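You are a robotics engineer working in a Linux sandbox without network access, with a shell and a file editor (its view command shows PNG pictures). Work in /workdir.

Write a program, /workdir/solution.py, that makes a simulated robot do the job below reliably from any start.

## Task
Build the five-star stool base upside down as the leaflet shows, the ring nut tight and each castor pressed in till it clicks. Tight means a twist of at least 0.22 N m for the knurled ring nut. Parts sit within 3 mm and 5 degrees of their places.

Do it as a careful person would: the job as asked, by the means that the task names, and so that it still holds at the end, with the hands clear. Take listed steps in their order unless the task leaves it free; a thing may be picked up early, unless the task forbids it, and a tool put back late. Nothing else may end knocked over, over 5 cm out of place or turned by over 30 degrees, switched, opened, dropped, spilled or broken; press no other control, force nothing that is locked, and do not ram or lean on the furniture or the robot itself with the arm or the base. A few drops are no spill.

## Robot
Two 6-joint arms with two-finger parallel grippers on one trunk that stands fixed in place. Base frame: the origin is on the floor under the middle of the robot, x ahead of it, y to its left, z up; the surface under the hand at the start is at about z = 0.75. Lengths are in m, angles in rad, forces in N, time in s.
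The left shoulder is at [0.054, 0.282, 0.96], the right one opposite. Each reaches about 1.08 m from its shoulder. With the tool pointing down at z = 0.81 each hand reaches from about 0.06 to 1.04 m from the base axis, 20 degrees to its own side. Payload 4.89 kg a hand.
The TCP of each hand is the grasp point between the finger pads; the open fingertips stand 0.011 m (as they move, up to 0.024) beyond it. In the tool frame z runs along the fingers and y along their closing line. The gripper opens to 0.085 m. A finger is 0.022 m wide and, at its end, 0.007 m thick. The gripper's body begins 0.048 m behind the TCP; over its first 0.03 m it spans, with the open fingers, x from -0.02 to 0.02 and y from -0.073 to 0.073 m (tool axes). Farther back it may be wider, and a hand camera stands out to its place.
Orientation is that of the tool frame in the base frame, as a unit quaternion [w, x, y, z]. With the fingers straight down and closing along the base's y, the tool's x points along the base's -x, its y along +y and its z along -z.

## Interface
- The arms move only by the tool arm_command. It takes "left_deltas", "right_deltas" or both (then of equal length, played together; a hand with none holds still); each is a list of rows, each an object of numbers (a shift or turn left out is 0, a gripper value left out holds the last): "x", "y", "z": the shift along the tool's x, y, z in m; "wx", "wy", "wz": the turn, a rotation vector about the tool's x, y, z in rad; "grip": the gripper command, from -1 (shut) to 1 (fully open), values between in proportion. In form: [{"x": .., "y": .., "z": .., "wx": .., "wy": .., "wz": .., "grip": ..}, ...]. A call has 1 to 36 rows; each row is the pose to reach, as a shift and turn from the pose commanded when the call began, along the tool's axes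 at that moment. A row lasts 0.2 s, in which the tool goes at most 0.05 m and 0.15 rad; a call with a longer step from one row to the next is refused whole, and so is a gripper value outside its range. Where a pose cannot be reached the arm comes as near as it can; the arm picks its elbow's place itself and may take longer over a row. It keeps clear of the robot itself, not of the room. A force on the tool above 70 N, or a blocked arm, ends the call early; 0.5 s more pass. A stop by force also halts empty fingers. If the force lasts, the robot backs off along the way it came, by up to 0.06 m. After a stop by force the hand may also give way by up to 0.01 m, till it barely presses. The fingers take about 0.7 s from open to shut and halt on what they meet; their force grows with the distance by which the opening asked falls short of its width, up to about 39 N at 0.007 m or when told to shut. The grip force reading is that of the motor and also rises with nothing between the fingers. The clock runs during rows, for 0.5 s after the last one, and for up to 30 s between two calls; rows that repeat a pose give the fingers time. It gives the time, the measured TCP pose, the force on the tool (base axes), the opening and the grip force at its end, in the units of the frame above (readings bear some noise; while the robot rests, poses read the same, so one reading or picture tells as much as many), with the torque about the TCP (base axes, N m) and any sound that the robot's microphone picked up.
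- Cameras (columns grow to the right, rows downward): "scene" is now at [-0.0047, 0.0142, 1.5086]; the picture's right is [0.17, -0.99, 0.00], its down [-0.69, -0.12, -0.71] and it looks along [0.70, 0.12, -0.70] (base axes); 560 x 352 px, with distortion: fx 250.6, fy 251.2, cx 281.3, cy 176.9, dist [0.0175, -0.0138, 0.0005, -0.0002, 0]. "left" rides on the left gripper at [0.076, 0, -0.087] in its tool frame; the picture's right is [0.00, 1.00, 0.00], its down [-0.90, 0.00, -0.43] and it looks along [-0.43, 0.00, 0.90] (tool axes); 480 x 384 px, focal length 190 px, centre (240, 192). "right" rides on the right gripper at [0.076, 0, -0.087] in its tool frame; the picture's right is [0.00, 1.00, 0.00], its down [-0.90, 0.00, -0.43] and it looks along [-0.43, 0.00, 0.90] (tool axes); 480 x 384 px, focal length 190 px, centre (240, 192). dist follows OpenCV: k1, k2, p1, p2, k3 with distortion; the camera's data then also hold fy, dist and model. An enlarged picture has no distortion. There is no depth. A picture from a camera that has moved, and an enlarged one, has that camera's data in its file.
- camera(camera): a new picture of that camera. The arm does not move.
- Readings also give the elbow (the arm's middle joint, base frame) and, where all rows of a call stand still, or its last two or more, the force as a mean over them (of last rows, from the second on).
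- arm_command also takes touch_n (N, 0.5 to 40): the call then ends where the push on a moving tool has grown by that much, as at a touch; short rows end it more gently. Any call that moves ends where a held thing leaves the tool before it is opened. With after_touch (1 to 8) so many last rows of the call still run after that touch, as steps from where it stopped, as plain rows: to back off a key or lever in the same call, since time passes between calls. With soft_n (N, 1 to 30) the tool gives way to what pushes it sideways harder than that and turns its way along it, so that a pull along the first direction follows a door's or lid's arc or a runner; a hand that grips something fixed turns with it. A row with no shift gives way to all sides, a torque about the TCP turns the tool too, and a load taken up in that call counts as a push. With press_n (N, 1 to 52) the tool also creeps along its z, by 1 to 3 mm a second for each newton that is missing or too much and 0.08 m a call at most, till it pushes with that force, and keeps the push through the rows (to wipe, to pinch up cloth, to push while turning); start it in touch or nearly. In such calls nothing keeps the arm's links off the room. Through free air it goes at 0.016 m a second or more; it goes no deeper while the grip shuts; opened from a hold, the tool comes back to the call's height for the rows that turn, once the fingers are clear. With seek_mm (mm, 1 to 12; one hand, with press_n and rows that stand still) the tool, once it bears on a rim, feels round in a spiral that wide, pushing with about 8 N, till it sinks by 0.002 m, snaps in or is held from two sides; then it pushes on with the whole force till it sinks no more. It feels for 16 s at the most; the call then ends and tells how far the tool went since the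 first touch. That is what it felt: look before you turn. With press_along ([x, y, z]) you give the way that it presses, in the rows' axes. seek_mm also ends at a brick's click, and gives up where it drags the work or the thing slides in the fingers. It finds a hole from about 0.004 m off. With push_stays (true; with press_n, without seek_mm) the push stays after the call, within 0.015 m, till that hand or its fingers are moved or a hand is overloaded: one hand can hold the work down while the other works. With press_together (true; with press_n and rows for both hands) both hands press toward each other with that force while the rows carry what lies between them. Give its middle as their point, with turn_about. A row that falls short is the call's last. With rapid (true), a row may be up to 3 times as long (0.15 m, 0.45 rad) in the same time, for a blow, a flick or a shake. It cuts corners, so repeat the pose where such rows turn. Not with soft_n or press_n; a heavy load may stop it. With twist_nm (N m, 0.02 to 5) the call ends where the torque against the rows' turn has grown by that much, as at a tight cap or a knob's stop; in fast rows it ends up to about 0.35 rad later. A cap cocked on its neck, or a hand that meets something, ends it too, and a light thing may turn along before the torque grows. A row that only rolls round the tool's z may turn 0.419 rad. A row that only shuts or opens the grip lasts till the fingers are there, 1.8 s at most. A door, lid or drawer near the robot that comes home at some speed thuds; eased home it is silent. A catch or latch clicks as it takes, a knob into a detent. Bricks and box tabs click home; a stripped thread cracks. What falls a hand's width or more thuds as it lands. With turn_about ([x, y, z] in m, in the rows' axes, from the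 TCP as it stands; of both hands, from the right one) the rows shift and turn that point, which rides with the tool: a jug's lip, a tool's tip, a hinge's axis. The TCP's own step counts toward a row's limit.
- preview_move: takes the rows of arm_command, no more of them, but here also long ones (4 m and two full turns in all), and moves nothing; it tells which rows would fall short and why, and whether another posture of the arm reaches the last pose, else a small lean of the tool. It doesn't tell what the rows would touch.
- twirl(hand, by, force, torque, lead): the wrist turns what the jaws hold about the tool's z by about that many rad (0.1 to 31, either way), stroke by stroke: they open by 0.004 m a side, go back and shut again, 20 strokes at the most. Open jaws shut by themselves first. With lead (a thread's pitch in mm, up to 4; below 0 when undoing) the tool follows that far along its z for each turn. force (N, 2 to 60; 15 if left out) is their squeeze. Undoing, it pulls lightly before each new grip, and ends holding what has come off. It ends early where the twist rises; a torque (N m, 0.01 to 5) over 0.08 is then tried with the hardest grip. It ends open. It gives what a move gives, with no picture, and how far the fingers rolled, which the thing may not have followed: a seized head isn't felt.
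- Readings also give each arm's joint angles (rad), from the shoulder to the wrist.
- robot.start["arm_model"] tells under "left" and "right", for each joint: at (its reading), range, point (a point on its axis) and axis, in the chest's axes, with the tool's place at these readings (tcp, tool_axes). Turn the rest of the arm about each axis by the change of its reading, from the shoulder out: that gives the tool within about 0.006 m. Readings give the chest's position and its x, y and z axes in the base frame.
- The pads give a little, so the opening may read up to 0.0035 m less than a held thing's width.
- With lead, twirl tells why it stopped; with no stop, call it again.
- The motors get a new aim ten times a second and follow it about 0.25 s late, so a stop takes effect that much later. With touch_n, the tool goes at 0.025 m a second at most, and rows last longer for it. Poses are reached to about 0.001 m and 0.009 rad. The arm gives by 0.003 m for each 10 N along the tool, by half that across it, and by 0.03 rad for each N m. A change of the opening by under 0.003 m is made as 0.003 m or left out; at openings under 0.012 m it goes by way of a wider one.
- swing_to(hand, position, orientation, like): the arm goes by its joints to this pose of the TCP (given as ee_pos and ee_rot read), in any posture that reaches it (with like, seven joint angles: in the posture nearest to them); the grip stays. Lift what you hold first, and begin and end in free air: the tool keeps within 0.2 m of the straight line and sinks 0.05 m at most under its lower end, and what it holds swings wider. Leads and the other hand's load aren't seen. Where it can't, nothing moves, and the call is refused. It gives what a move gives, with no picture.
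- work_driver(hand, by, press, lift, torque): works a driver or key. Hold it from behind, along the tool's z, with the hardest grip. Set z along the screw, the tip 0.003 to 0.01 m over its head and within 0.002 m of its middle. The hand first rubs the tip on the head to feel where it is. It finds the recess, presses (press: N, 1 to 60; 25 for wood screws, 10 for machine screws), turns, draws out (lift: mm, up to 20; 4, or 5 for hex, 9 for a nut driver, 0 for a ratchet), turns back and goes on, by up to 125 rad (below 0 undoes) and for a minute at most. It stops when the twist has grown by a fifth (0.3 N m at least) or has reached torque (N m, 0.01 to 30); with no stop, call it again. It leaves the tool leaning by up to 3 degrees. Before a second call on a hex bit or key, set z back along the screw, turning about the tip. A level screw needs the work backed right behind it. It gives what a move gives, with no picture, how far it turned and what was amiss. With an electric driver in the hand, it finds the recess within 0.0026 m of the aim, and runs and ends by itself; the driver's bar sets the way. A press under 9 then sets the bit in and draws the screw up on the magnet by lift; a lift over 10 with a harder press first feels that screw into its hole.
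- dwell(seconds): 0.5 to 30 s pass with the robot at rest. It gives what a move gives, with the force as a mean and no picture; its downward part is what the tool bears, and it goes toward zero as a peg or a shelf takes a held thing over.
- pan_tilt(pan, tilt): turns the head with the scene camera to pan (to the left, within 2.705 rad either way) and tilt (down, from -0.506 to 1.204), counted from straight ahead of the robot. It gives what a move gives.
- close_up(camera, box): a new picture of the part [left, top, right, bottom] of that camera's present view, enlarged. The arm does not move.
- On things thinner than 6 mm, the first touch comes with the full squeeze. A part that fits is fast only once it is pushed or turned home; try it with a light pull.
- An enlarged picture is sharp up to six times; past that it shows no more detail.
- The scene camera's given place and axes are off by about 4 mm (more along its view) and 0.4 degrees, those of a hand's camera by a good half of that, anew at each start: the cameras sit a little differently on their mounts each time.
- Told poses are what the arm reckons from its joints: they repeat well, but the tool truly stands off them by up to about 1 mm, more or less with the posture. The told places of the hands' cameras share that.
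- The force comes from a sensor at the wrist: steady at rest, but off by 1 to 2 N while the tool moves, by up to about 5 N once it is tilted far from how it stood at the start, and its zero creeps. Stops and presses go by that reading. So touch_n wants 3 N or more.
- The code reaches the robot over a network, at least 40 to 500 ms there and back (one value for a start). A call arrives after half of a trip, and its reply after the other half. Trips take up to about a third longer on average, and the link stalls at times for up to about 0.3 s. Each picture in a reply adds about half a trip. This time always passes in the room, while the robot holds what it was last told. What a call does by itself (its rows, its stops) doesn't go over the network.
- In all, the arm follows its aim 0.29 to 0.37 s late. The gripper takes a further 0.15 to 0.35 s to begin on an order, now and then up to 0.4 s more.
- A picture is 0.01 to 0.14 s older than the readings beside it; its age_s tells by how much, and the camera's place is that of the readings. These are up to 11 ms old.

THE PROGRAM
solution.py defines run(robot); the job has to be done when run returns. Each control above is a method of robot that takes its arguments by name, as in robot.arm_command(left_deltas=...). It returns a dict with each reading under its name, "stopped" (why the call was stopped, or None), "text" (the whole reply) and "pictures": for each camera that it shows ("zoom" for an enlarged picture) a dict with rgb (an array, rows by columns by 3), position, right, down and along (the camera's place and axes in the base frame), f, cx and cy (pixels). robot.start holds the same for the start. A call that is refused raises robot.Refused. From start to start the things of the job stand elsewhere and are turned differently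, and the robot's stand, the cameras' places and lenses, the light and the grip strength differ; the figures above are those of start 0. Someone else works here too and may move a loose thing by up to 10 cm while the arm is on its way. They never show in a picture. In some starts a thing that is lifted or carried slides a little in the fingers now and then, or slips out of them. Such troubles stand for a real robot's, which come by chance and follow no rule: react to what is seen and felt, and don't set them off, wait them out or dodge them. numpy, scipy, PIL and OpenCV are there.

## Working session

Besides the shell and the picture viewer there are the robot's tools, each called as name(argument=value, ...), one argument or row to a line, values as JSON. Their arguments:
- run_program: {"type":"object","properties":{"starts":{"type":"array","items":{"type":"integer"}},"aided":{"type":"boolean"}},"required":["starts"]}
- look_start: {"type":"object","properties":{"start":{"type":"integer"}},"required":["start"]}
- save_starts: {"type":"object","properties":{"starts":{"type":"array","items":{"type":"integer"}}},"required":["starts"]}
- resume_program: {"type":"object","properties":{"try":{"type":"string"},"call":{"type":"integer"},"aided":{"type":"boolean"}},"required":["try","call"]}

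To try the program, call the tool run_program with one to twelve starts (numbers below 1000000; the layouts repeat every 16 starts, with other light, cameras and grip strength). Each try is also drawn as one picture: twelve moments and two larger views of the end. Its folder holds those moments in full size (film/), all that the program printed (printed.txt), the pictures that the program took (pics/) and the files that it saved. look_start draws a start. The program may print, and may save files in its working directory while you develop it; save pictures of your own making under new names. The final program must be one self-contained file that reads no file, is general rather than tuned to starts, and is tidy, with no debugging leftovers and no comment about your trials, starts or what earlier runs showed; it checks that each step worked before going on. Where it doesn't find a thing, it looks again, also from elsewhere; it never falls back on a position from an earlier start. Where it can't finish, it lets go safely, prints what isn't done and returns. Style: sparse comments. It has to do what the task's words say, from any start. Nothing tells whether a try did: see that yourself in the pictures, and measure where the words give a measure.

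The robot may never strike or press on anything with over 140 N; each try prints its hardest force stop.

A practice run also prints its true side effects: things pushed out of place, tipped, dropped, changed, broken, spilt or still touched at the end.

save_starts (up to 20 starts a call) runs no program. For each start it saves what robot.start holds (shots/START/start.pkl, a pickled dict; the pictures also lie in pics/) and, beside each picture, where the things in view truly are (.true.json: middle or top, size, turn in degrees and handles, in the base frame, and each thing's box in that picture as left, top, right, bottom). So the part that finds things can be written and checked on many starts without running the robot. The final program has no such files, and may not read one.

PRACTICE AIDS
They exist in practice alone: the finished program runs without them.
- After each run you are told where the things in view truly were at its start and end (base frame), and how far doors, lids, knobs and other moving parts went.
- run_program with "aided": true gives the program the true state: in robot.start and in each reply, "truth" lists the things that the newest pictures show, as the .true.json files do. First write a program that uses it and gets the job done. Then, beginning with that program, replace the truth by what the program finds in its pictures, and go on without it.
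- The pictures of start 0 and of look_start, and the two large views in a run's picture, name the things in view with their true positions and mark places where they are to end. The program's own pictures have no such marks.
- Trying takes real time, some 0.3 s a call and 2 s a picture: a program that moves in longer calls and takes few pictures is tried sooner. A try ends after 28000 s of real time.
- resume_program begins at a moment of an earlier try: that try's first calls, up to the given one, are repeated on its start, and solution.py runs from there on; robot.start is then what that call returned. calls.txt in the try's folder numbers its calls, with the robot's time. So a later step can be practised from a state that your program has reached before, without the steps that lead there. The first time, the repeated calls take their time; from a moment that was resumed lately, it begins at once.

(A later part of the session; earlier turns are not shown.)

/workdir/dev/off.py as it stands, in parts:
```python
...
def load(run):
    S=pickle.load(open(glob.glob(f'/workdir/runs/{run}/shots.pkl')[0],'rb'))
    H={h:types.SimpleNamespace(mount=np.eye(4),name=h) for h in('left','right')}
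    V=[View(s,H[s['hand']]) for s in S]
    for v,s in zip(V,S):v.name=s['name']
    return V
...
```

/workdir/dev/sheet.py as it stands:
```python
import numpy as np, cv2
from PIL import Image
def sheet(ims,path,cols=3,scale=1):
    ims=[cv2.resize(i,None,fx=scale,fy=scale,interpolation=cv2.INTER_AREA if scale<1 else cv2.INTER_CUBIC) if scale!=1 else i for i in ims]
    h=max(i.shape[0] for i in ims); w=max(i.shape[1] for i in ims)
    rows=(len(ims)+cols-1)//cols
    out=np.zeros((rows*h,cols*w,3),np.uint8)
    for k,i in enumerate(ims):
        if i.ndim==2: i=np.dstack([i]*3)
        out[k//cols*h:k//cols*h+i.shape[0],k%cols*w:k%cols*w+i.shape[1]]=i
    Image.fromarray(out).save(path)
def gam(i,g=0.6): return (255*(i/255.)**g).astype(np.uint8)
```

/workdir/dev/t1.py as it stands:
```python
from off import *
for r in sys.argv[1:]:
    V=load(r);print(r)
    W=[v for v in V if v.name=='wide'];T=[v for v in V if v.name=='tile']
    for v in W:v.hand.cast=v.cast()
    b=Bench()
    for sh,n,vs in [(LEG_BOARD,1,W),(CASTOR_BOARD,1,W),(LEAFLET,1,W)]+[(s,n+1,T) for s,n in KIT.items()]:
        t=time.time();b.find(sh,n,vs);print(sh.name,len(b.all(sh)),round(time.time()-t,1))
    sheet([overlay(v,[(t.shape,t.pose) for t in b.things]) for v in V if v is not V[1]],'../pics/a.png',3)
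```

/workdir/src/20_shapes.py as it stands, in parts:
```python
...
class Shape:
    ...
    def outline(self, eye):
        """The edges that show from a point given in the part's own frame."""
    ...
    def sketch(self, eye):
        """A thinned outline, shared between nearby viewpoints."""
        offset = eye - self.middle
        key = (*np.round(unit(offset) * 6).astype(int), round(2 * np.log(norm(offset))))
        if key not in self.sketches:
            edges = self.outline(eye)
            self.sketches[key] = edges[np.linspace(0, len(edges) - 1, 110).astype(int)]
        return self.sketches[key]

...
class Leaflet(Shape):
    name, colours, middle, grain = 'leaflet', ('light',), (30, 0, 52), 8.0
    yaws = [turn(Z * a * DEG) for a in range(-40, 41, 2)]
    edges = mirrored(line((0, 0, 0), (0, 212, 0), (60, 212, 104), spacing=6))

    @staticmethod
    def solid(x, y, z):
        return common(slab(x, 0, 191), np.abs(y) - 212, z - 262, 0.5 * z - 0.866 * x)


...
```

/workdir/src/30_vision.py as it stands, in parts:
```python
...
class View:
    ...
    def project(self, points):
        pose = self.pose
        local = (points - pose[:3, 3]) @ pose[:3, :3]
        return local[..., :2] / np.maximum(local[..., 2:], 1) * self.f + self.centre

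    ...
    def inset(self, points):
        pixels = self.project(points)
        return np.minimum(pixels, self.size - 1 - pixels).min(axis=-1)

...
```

View /workdir/pics/a.png

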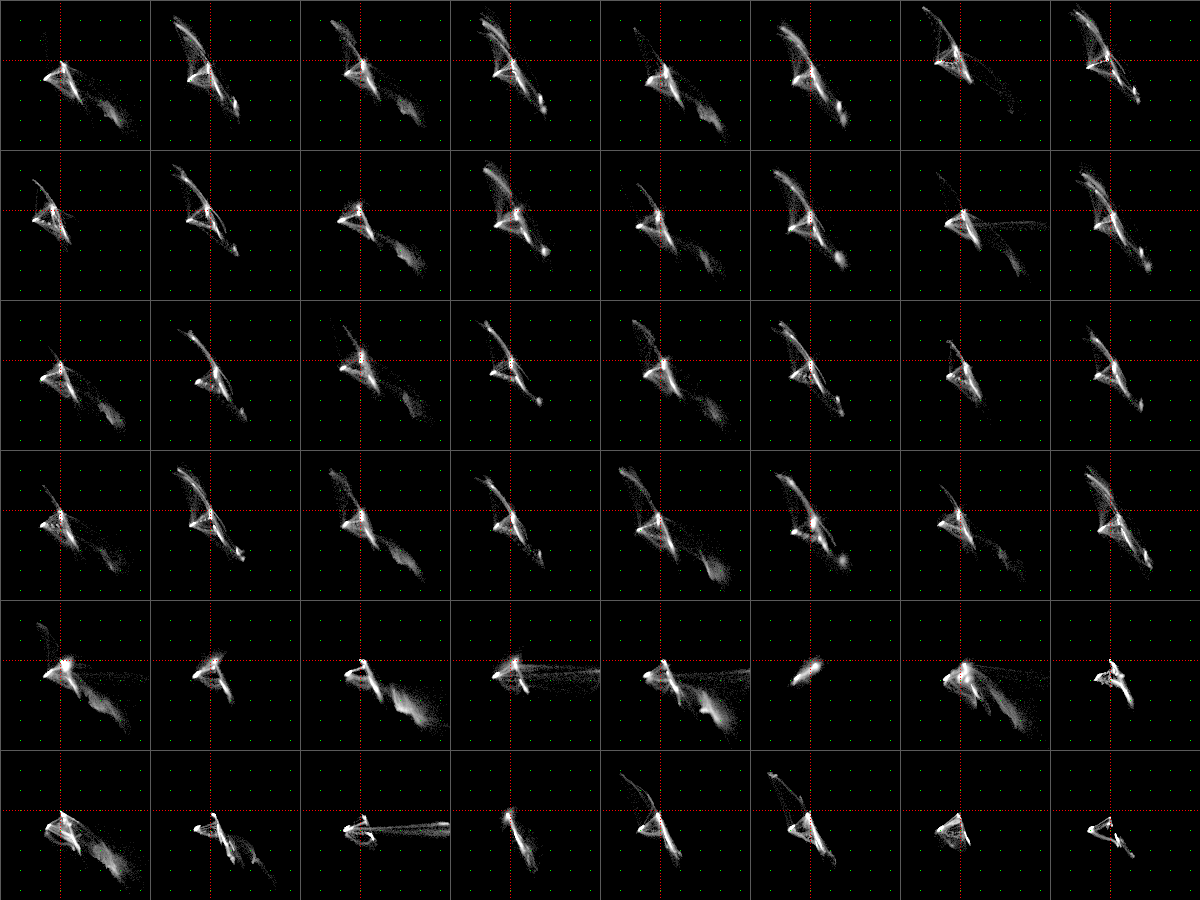

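```bash
cd /workdir/src; python3 - <<'E'
s=open('20_shapes.py').read()
s=s.replace("""            edges = self.outline(eye)
            self.sk""","""            edges = self.outline(eye)
            edges = edges if len(edges) > 20 else self.edges
            self.sk""").replace("(30, 0, 52), 8.0","(10, 0, 17), 8.0")
open('20_shapes.py','w').write(s)
E
cd ../dev; python3 t1.py 004_start13 | awk '/cand/ && $NF<0.42 {next} {print}'
```

```text
004_start13
  cand leg board [788. 561. 750.] 0 0.88
leg board 1 2.0
  cand castor board [ 761. -112.  750.] 0 0.57
castor board 1 1.8
  cand leaflet [1077.  136.  767.] 0 0.9
leaflet 1 0.5
  cand hub [727. 262. 785.] 0 0.92
hub 1 2.0
  cand leg [626. 559. 789.] 2 0.89
  cand leg [792. 559. 788.] 1 0.86
  cand leg [847. 560. 787.] 0 0.83
  cand leg [681. 559. 789.] 7 0.83
  cand leg [736. 559. 789.] 1 0.82
  cand leg [754. 470. 787.] 4 0.45
  cand leg [696. 502. 788.] 19 0.43
leg 5 4.2
  cand retaining plate [938. 605. 768.] 0 0.92
  cand retaining plate [967. 488. 769.] 0 0.46
  cand retaining plate [967. 488. 769.] 0 0.46
retaining plate 1 0.6
  cand ring nut [968. 488. 766.] 0 0.91
ring nut 1 0.2
  cand castor [ 806. -134.  784.] 90 0.83
  cand castor [ 675. -253.  775.] 90 0.77
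  cand castor [ 934. -169.  782.] 90 0.72
  cand castor [ 674. -152.  785.] 108 0.7
  cand castor [ 549. -130.  776.] 98 0.64
  cand castor [ 559. -179.  775.] 82 0.62
castor 6 3.6
  cand sleeve [614. -70. 775.] 9 0.98
  cand sleeve [790. -42. 774.] 30 0.97
  cand sleeve [944.  15. 765.] 1 0.88
  cand sleeve [547. -91. 761.] 79 0.79
  cand sleeve [663.  17. 761.] 80 0.75
  cand sleeve [1129.  -89.  760.] 81 0.62
sleeve 6 1.8
```

```bash
cd /workdir; ls src dev runs; wc -l src/*
```

```text
dev:
P1.pkl
P2.pkl
P3.pkl
base.py
dimfit.py
f1.py
f2.py
f3.py
f4.py
f5.py
off.py
sheet.py
sol.py
t1.py

runs:
002_start0
003_start0
004_start10
004_start13
004_start2
004_start8
005_start0
006_start0

src:
10_geom.py
20_shapes.py
30_vision.py
40_bench.py
   80 src/10_geom.py
  249 src/20_shapes.py
  277 src/30_vision.py
  103 src/40_bench.py
  709 total
```

View /workdir/pics/a.png

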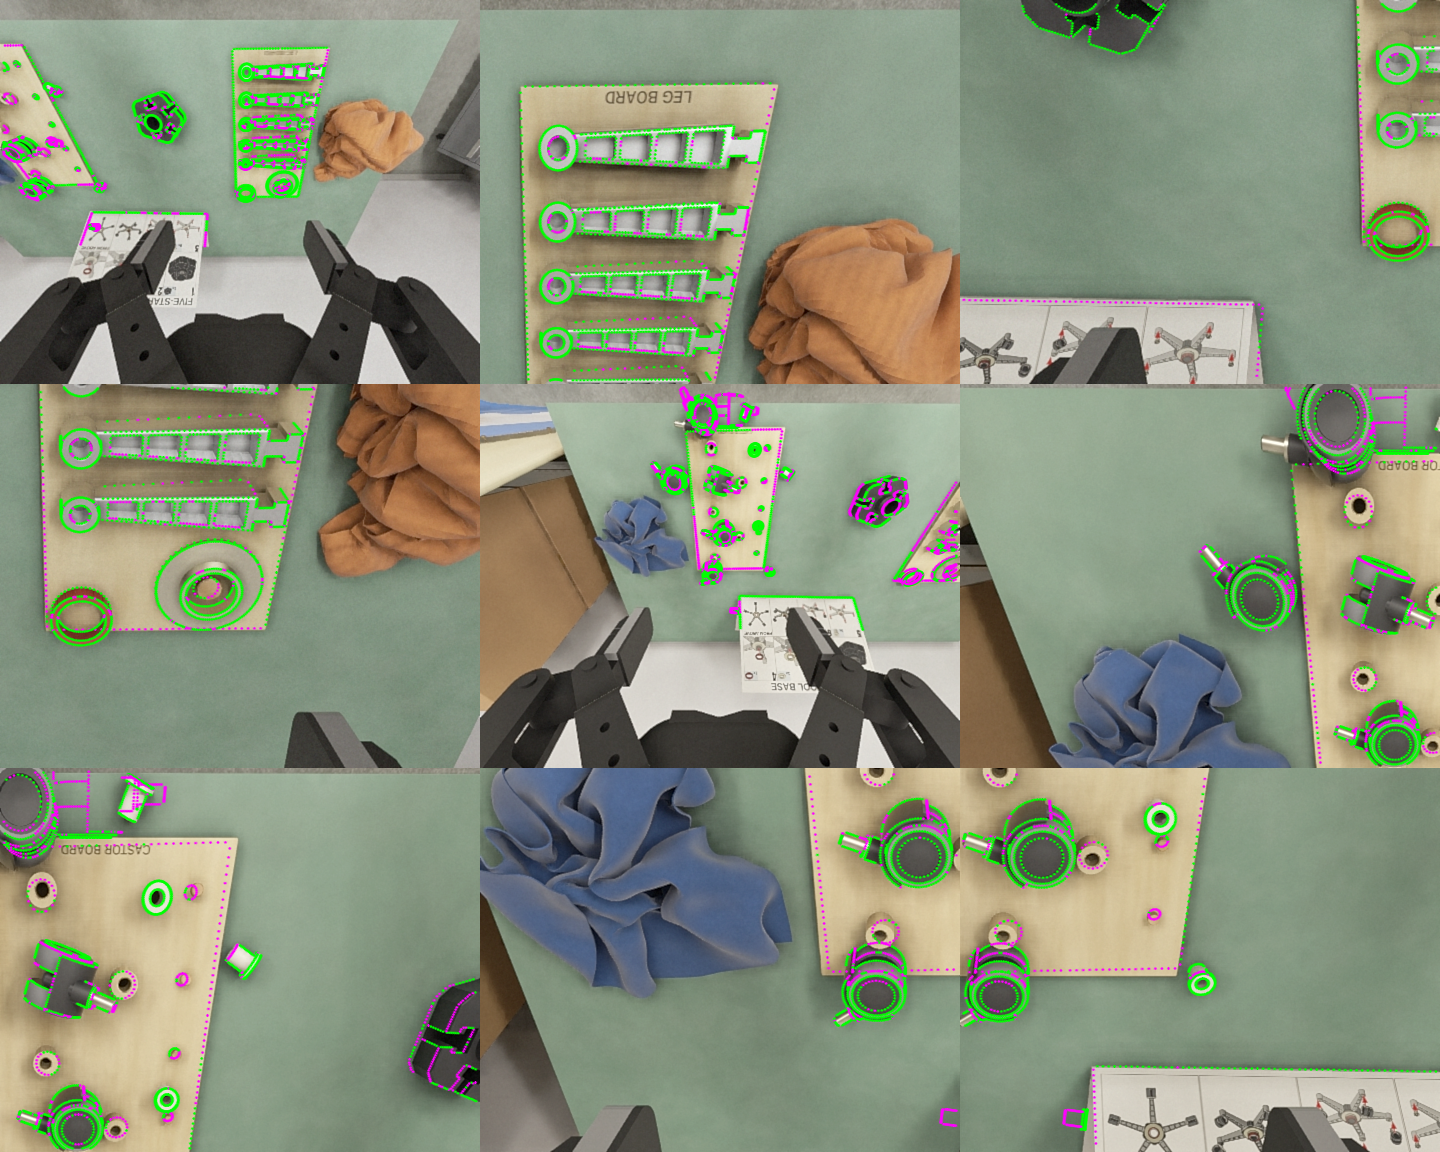

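```bash
cd /workdir/dev; cat > t2.py <<'E'
from off import *
out=[]
for r in (2,8,10,13):
    V=load(f'004_start{r}');T=V[6:10]
    x,y=np.meshgrid(np.arange(540,1000,1.),np.arange(-320,80,1.),indexing='ij');P=np.dstack([x,y,759+0*x])
    ins=np.array([v.inset(P) for v in T]).argmax(0);im=np.zeros(P.shape,np.float32)
    for k,v in enumerate(T):
        im[ins==k]=cv2.remap(v.rgb,np.float32(v.project(P)),None,cv2.INTER_CUBIC)[ins==k]
    m=np.uint8(np.log(im[...,0]+6)-np.log(im[...,2]+6)>.18);m=cv2.morphologyEx(m,cv2.MORPH_OPEN,np.ones((7,7)))
    c=max(cv2.findContours(m,0,1)[0],key=cv2.contourArea);print(r,cv2.minAreaRect(c))
    out.append(np.uint8(im.clip(0,255)))
sheet(out,'../pics/a.png',4,.9)
E
python3 t2.py
```

```text
2 ((108.99998474121094, 216.99996948242188), (215.99996948242188, 369.99993896484375), 0.0)
8 ((262.7642822265625, 218.55166625976562), (237.38290405273438, 396.8992004394531), 0.30314943194389343)
10 ((204.49998474121094, 218.99996948242188), (371.99993896484375, 216.99996948242188), 90.0)
13 ((206.5, 219.0), (372.0, 219.0), 90.0)/workdir/dev/t2.py:9: RuntimeWarning: invalid value encountered in log
  m=np.uint8(np.log(im[...,0]+6)-np.log(im[...,2]+6)>.18);m=cv2.morphologyEx(m,cv2.MORPH_OPEN,np.ones((7,7)))
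```

View /workdir/pics/a.png

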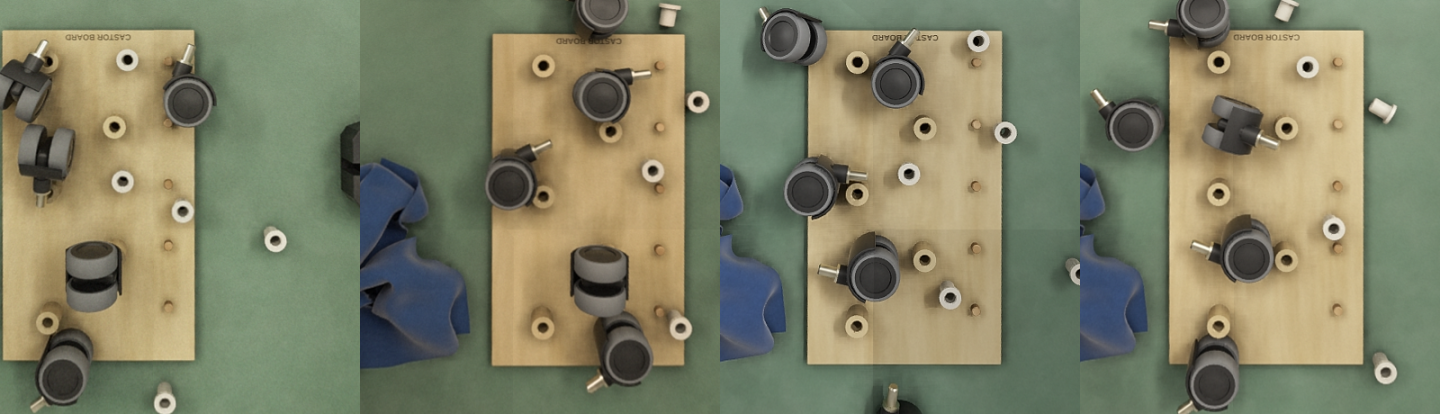

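```bash
cd /workdir; ls; ls src dev runs; cat src/10_geom.py; cat src/20_shapes.py
```

```text
dev
pics
runs
shots
solution.py
src
start0
tools_truth.py
dev:
P1.pkl
P2.pkl
P3.pkl
base.py
dimfit.py
f1.py
f2.py
f3.py
f4.py
f5.py
off.py
sheet.py
sol.py
t1.py
t2.py

runs:
002_start0
003_start0
004_start10
004_start13
004_start2
004_start8
005_start0
006_start0

src:
10_geom.py
20_shapes.py
30_vision.py
40_bench.py
"""Builds the five-star stool base: hub, legs, plate, ring nut, sleeves, castors.

Parts are found and measured by fitting edge models to the hand cameras' pictures.
Lengths are in mm, angles in rad, and poses are 4 x 4 matrices in the base frame.
"""
from collections import namedtuple
from functools import cached_property, reduce
from itertools import product

import cv2
import numpy as np
from numpy.linalg import inv, norm
from scipy.spatial.transform import Rotation

X, Y, Z = np.eye(3)
DEG = np.pi / 180
TABLE = 750.0
BOARD = 9.0


# ---------------------------------------------------------------- geometry

def shift(*offset):
    pose = np.eye(4)
    pose[:3, 3] = np.hstack(offset)
    return pose


def turn(vector):
    pose = np.eye(4)
    pose[:3, :3] = cv2.Rodrigues(np.array(vector, float))[0]
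    return pose


def frame(x, y, z, origin):
    pose = np.eye(4)
    pose[:3] = np.column_stack([x, y, z, origin])
    return pose


def apply(pose, points):
    """Points carried by one pose or by each of a stack of poses."""
    moved = np.asarray(points) @ np.swapaxes(pose[..., :3, :3], -1, -2)
    return moved + (pose[..., None, :3, 3] if np.ndim(points) > 1 else pose[..., :3, 3])


def about(point, vector):
    return shift(point) @ turn(vector) @ shift(-np.asarray(point))


def rotvec(pose):
    return Rotation.from_matrix(pose[:3, :3]).as_rotvec()


def unit(v):
    return v / (norm(v, axis=-1, keepdims=True) + 1e-12)


def level(angle):
    return np.array([np.cos(angle), np.sin(angle), 0])


def tilt_of(pose):
    return np.arccos(np.clip(pose[..., 2, 2], -1, 1))


def spins(step, span=360):
    return [turn(Z * a * DEG) for a in np.arange(0, span, step)]


def leans(*angles):
    return [np.eye(4)] + [turn(level(a * DEG) * b * DEG) for b in angles for a in range(0, 360, 45)]


def disc(radius, step):
    side = np.arange(-(radius // step), radius // step + 1) * step
    x, y = np.meshgrid(side, side)
    return np.dstack([x, y, 0.0 * x])[np.hypot(x, y) <= radius]


# ---------------------------------------------------------------- part models

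def slab(v, low, high):
    return np.abs(v - (low + high) / 2) - (high - low) / 2


def common(*distances):
    return reduce(np.maximum, distances)


def joined(*distances):
    return reduce(np.minimum, distances)


def radial(x, y):
    return np.sqrt(x * x + y * y)


def ring(radius, z, x=0, y=0, arc=(0, 360), spacing=2.0):
    count = max(int((arc[1] - arc[0]) * DEG * radius / spacing), 20)
    a = np.linspace(*arc, count, endpoint=False) * DEG
    return np.column_stack([x + radius * np.cos(a), y + radius * np.sin(a), z + 0 * a,
                            -np.sin(a), np.cos(a), 0 * a])


def line(*corners, spacing=2.0):
    rows = []
    for p, q in zip(np.array(corners, float), np.array(corners[1:], float)):
        count = max(int(norm(q - p) / spacing), 2)
        part = (np.arange(count)[:, None] + 0.7) / (count + 0.4)
        rows.append(np.hstack([p + part * (q - p), np.tile(unit(q - p), (count, 1))]))
    return np.vstack(rows)


def placed(pose, edges):
    edges = np.vstack(edges)
    return np.hstack([apply(pose, edges[:, :3]), edges[:, 3:] @ pose[:3, :3].T])


def mirrored(*edges):
    return [*edges, placed(np.diag([1.0, -1, 1, 1]), edges)]


class Shape:
    """A rigid part: a distance function, sharp edges (point, tangent) and round flanks."""
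    RAY = np.cumsum(np.geomspace(0.8, 5, 48)).astype(np.float32)
    flanks = ()
    round = False
    rests = (np.eye(4),)
    yaws = (np.eye(4),)
    grain, cover, sure = 3.0, 0.25, 0.55

    def __init__(self):
        self.edges = np.vstack(self.edges)
        self.middle = np.array(self.middle, float)
        self.radius = norm(self.edges[:, :3] - self.middle, axis=1).max()
        _, first = np.unique(self.edges[:, :3] // 7, axis=0, return_index=True)
        self.hull = self.edges[first, :3]
        self.sketches = {}

    def hides(self, points, eye):
        points = points.astype(np.float32)
        ray = unit(eye.astype(np.float32) - points)
        steps = self.RAY[self.RAY < 1.5 * self.radius]
        x, y, z = (points[:, k, None] + ray[:, k, None] * steps for k in range(3))
        return (self.solid(x, y, z) < -0.2).any(axis=1)

    def outline(self, eye):
        """The edges that show from a point given in the part's own frame."""
        edges = [self.edges]
        for pose, radius, low, high in self.flanks:
            x, y, _ = apply(inv(pose), eye)
            half = np.arccos(min(radius / (np.hypot(x, y) + 1e-9), 1))
            for side in (-half, half):
                foot = radius * level(np.arctan2(y, x) + side)
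                edges.append(placed(pose, [line(foot + Z * low, foot + Z * high, spacing=1.2)]))
        edges = np.vstack(edges)
        edges = edges[np.abs((unit(eye - edges[:, :3]) * edges[:, 3:]).sum(axis=1)) < 0.96]
        return edges[~self.hides(edges[:, :3], eye)]

    def sketch(self, eye):
        """A thinned outline, shared between nearby viewpoints."""
        offset = eye - self.middle
        key = (*np.round(unit(offset) * 6).astype(int), round(2 * np.log(norm(offset))))
        if key not in self.sketches:
            edges = self.outline(eye)
            edges = edges if len(edges) > 20 else self.edges
            self.sketches[key] = edges[np.linspace(0, len(edges) - 1, 110).astype(int)]
        return self.sketches[key]

    def distance(self, pose, points):
        local = (points - pose[:3, 3]) @ pose[:3, :3]
        return self.solid(local[..., 0], local[..., 1], local[..., 2])

    def bottom(self, pose):
        return apply(pose, self.edges[:, :3])[:, 2].min()


class Hub(Shape):
    name, colours, middle, yaws = 'hub', ('dark',), (0, 0, 36), spins(6, 72)
    TOP, SPIGOT = 36.0, 66.0
    edges = [placed(spin, mirrored(
        line((27.24, 0, 36), (27.24, 11.4, 36), (39.1, 11.4, 36), (39.1, 6.5, 36),
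             (52.36, 6.5, 36), (52.36, 30.3, 36), (48.69, 35.37, 36)),
        line((52.36, 0, 1.6), (52.36, 30.3, 1.6), (48.69, 35.37, 1.6), spacing=3),
        line((52.36, 6.5, 6), (52.36, 6.5, 35), spacing=4))) for spin in spins(72)]
    edges += [ring(18.67, 65.8)]

    @staticmethod
    def solid(x, y, z):
        r = radial(x, y)
        a = np.abs((np.arctan2(y, x) + 36 * DEG) % (72 * DEG) - 36 * DEG)
        u, v = r * np.cos(a), r * np.sin(a)
        body = common(u - 52.36, r * np.cos(a - 36 * DEG) - 60.18, slab(z, 0, 36))
        slot = common(4 - z, 27.24 - u, joined(v - 6.5, common(u - 39.1, v - 11.4)))
        return joined(common(body, -slot), common(r - 22.4, r + z - 86, slab(z, 0, 65.8)))


class Leg(Shape):
    """Its frame is the hub's when it sits in the first slot."""
    name, colours, middle, yaws = 'leg', ('dark', 'light'), (118, 0, 28), spins(4)
    SOCKET = (193.0, 0, 33.8)
    flanks = [(shift(193, 0, 0), 15.25, 4, 32)]
    grain = 4.0

    def __init__(self):
        def rim(x, inset=0.0, drop=0.0):
            return x, self.half_width(x) - inset, self.height(x) - drop

        half = [line((27.7, 0, 36), (27.7, 10.95, 36), (38.7, 10.95, 36), (38.7, 6.05, 36),
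                     (53.2, 6.05, 36), rim(53.2), spacing=1.2),
                line(rim(53.2, drop=1), rim(177, drop=1), spacing=4),
                line((27.7, 10.95, 9), (27.7, 10.95, 36), spacing=3),
                line((53.2, 14.6, 33), (53.2, 14.6, 0), (177, 9.5, 0), spacing=8)]
        for near in 59.56 + 28.69 * np.arange(4):
            a, b = rim(near, 2.67), rim(near + 24.54, 2.67)
            half.append(line((a[0], 0, a[2]), a, b, (b[0], 0, b[2]), spacing=2.5))
        self.edges = mirrored(*half) + [ring(15.35, 33.8, 193, spacing=1.2), ring(8.0, 33.3, 193)]
        super().__init__()

    @staticmethod
    def half_width(x):
        return 14.64 - 0.04167 * (x - 53)

    @staticmethod
    def height(x):
        return 35.9 - 0.0913 * (x - 53)

    def solid(self, x, y, z):
        v = np.abs(y)
        tee = joined(common(slab(x, 27.7, 38.7), v - 10.95), common(slab(x, 30, 56), v - 6.05))
        beam = common(slab(x, 53.2, 181), v - self.half_width(x), z - self.height(x) + 1, -z)
        boss = common(slab(radial(x - 193, y), 8.3, 15.25), slab(z, 0, 33.8))
        return joined(common(tee, slab(z, 5, 36)), beam, boss)


class Plate(Shape):
    name, colours, middle, round = 'retaining plate', ('light', 'wood'), (0, 0, 10), True
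    HEIGHT = 16.0
    edges = [ring(48.45, 4.2), ring(48.45, 0, spacing=6), ring(27.7, 16), ring(22.86, 16),
             ring(22.86, 1.4)]

    @staticmethod
    def solid(x, y, z):
        r = radial(x, y)
        return joined(common(slab(r, 22.86, 48.45), slab(z, 0, 4.2)),
                      common(slab(r, 22.86, 27.7), slab(z, 0, 16)))


class Nut(Shape):
    name, colours, middle, round = 'ring nut', ('red',), (0, 0, 8), True
    edges = [ring(28.17, 15.4), ring(22.6, 15.4), ring(22.6, 1.5), ring(28.17, 0.5, spacing=4)]

    @staticmethod
    def solid(x, y, z):
        return common(slab(radial(x, y), 22.6, 28.17), slab(z, 0, 15.4))


class Sleeve(Shape):
    name, colours, middle, round = 'sleeve', ('light',), (0, 0, 15), True
    SHANK, HEIGHT = 20.0, 23.5
    rests = [np.eye(4)] + [spin @ turn(Y * 80 * DEG) for spin in spins(15)] + [turn(Y * np.pi)]
    edges = [ring(11.5, 23.5, spacing=1.2), ring(11.5, 20, spacing=1.5), ring(5.7, 22.6, spacing=1.2),
             ring(7.7, 0.6, spacing=1.2)]
    flanks = [(np.eye(4), 8.0, 2.5, 20)]
    grain = 2.0

    @staticmethod
    def solid(x, y, z):
        r = radial(x, y)
        outer = joined(common(r - 8, r - z - 7.1, slab(z, 0, 23)), common(r - 11.5, slab(z, 20, 23.5)))
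        return common(outer, 5.7 + np.maximum(z - 22.6, 0) - r)


class Castor(Shape):
    """Its origin is the stem's tip; the stem runs along z and the wheels trail along x."""
    name, colours, middle, yaws = 'castor', ('dark',), (16, 0, 58.2), spins(12)
    STEM = 19.1
    AXLE = frame(Z, -X, -Y, middle)
    rests = [turn(X * 90 * DEG), turn(X * -90 * DEG), turn(Y * 108 * DEG), turn(Y * -86 * DEG)]
    edges = mirrored(placed(AXLE, [
        ring(15.9, 24.6, spacing=3), ring(20.9, 24.6), ring(24.85, 23.1), ring(24.85, 6.85),
        ring(29.3, 21.3, arc=(98, 259)),
        line((-4.1, 29, 0), (-4.1, 29, 21)), line((-4.1, -29, 0), (-4.1, -29, 21))]))
    edges += [ring(4.3, 0), ring(9, 19.1), ring(9, 21.65)]
    flanks = [(AXLE, 25, 9, 21), (AXLE, 25, -21, -9), (np.eye(4), 5.4, 2, 18), (np.eye(4), 9.2, 22, 32)]

    @staticmethod
    def solid(x, y, z):
        r, q, v = radial(x - 16, z - 58.2), radial(x, y), np.abs(y)
        wheels = common(r - 24.85, slab(v, 5.5, 24.6), (r + np.abs(v - 15) - 33) * 0.7)
        hood = common(slab(r, 26, 29.3), v - 21.3, z - 54.1)
        stem = joined(common(q - 5.3, q - z - 4.3, slab(z, 0, 30)), common(q - 9, slab(z, 19.1, 42)))
        return joined(wheels, hood, stem, common(r - 21, v - 6))


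class Board(Shape):
    """A plywood board with round posts, each given as x, y, radius and height."""
    colours, middle, yaws, grain = ('wood',), (0, 0, BOARD), spins(2), 6.0

    def __init__(self, name, length, posts):
        self.name, self.half, self.posts = name, (length / 2, 107.0), posts
        a, b = self.half
        self.edges = mirrored(line((a, 0, BOARD), (a, b, BOARD), (-a, b, BOARD), (-a, 0, BOARD), spacing=6))
        self.edges += [ring(radius, height, x, y, spacing=4) for x, y, radius, height in posts]
        super().__init__()

    def solid(self, x, y, z):
        posts = [common(radial(x - a, y - b) - radius, z - height) for a, b, radius, height in self.posts]
        return joined(common(np.abs(x) - self.half[0], np.abs(y) - self.half[1], z - BOARD), *posts)


class Leaflet(Shape):
    name, colours, middle, grain = 'leaflet', ('light',), (10, 0, 17), 8.0
    yaws = [turn(Z * a * DEG) for a in range(-40, 41, 2)]
    edges = mirrored(line((0, 0, 0), (0, 212, 0), (60, 212, 104), spacing=6))

    @staticmethod
    def solid(x, y, z):
        return common(slab(x, 0, 191), np.abs(y) - 212, z - 262, 0.5 * z - 0.866 * x)


HUB, LEG, PLATE, NUT, SLEEVE, CASTOR, LEAFLET = Hub(), Leg(), Plate(), Nut(), Sleeve(), Castor(), Leaflet()
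KIT = {HUB: 1, LEG: 5, PLATE: 1, NUT: 1, CASTOR: 5, SLEEVE: 5}
HOLDERS = [(-149.5 + 70 * k, 20 if k % 2 else -51.5, 11.5, 27.0) for k in range(5)]
LEG_BOARD = Board('leg board', 411, [(151, 41, 11.5, 19.0)])
CASTOR_BOARD = Board('castor board', 366, HOLDERS + [(-149 + 67.5 * k, 76.5, 5, 17.0) for k in range(5)])
```

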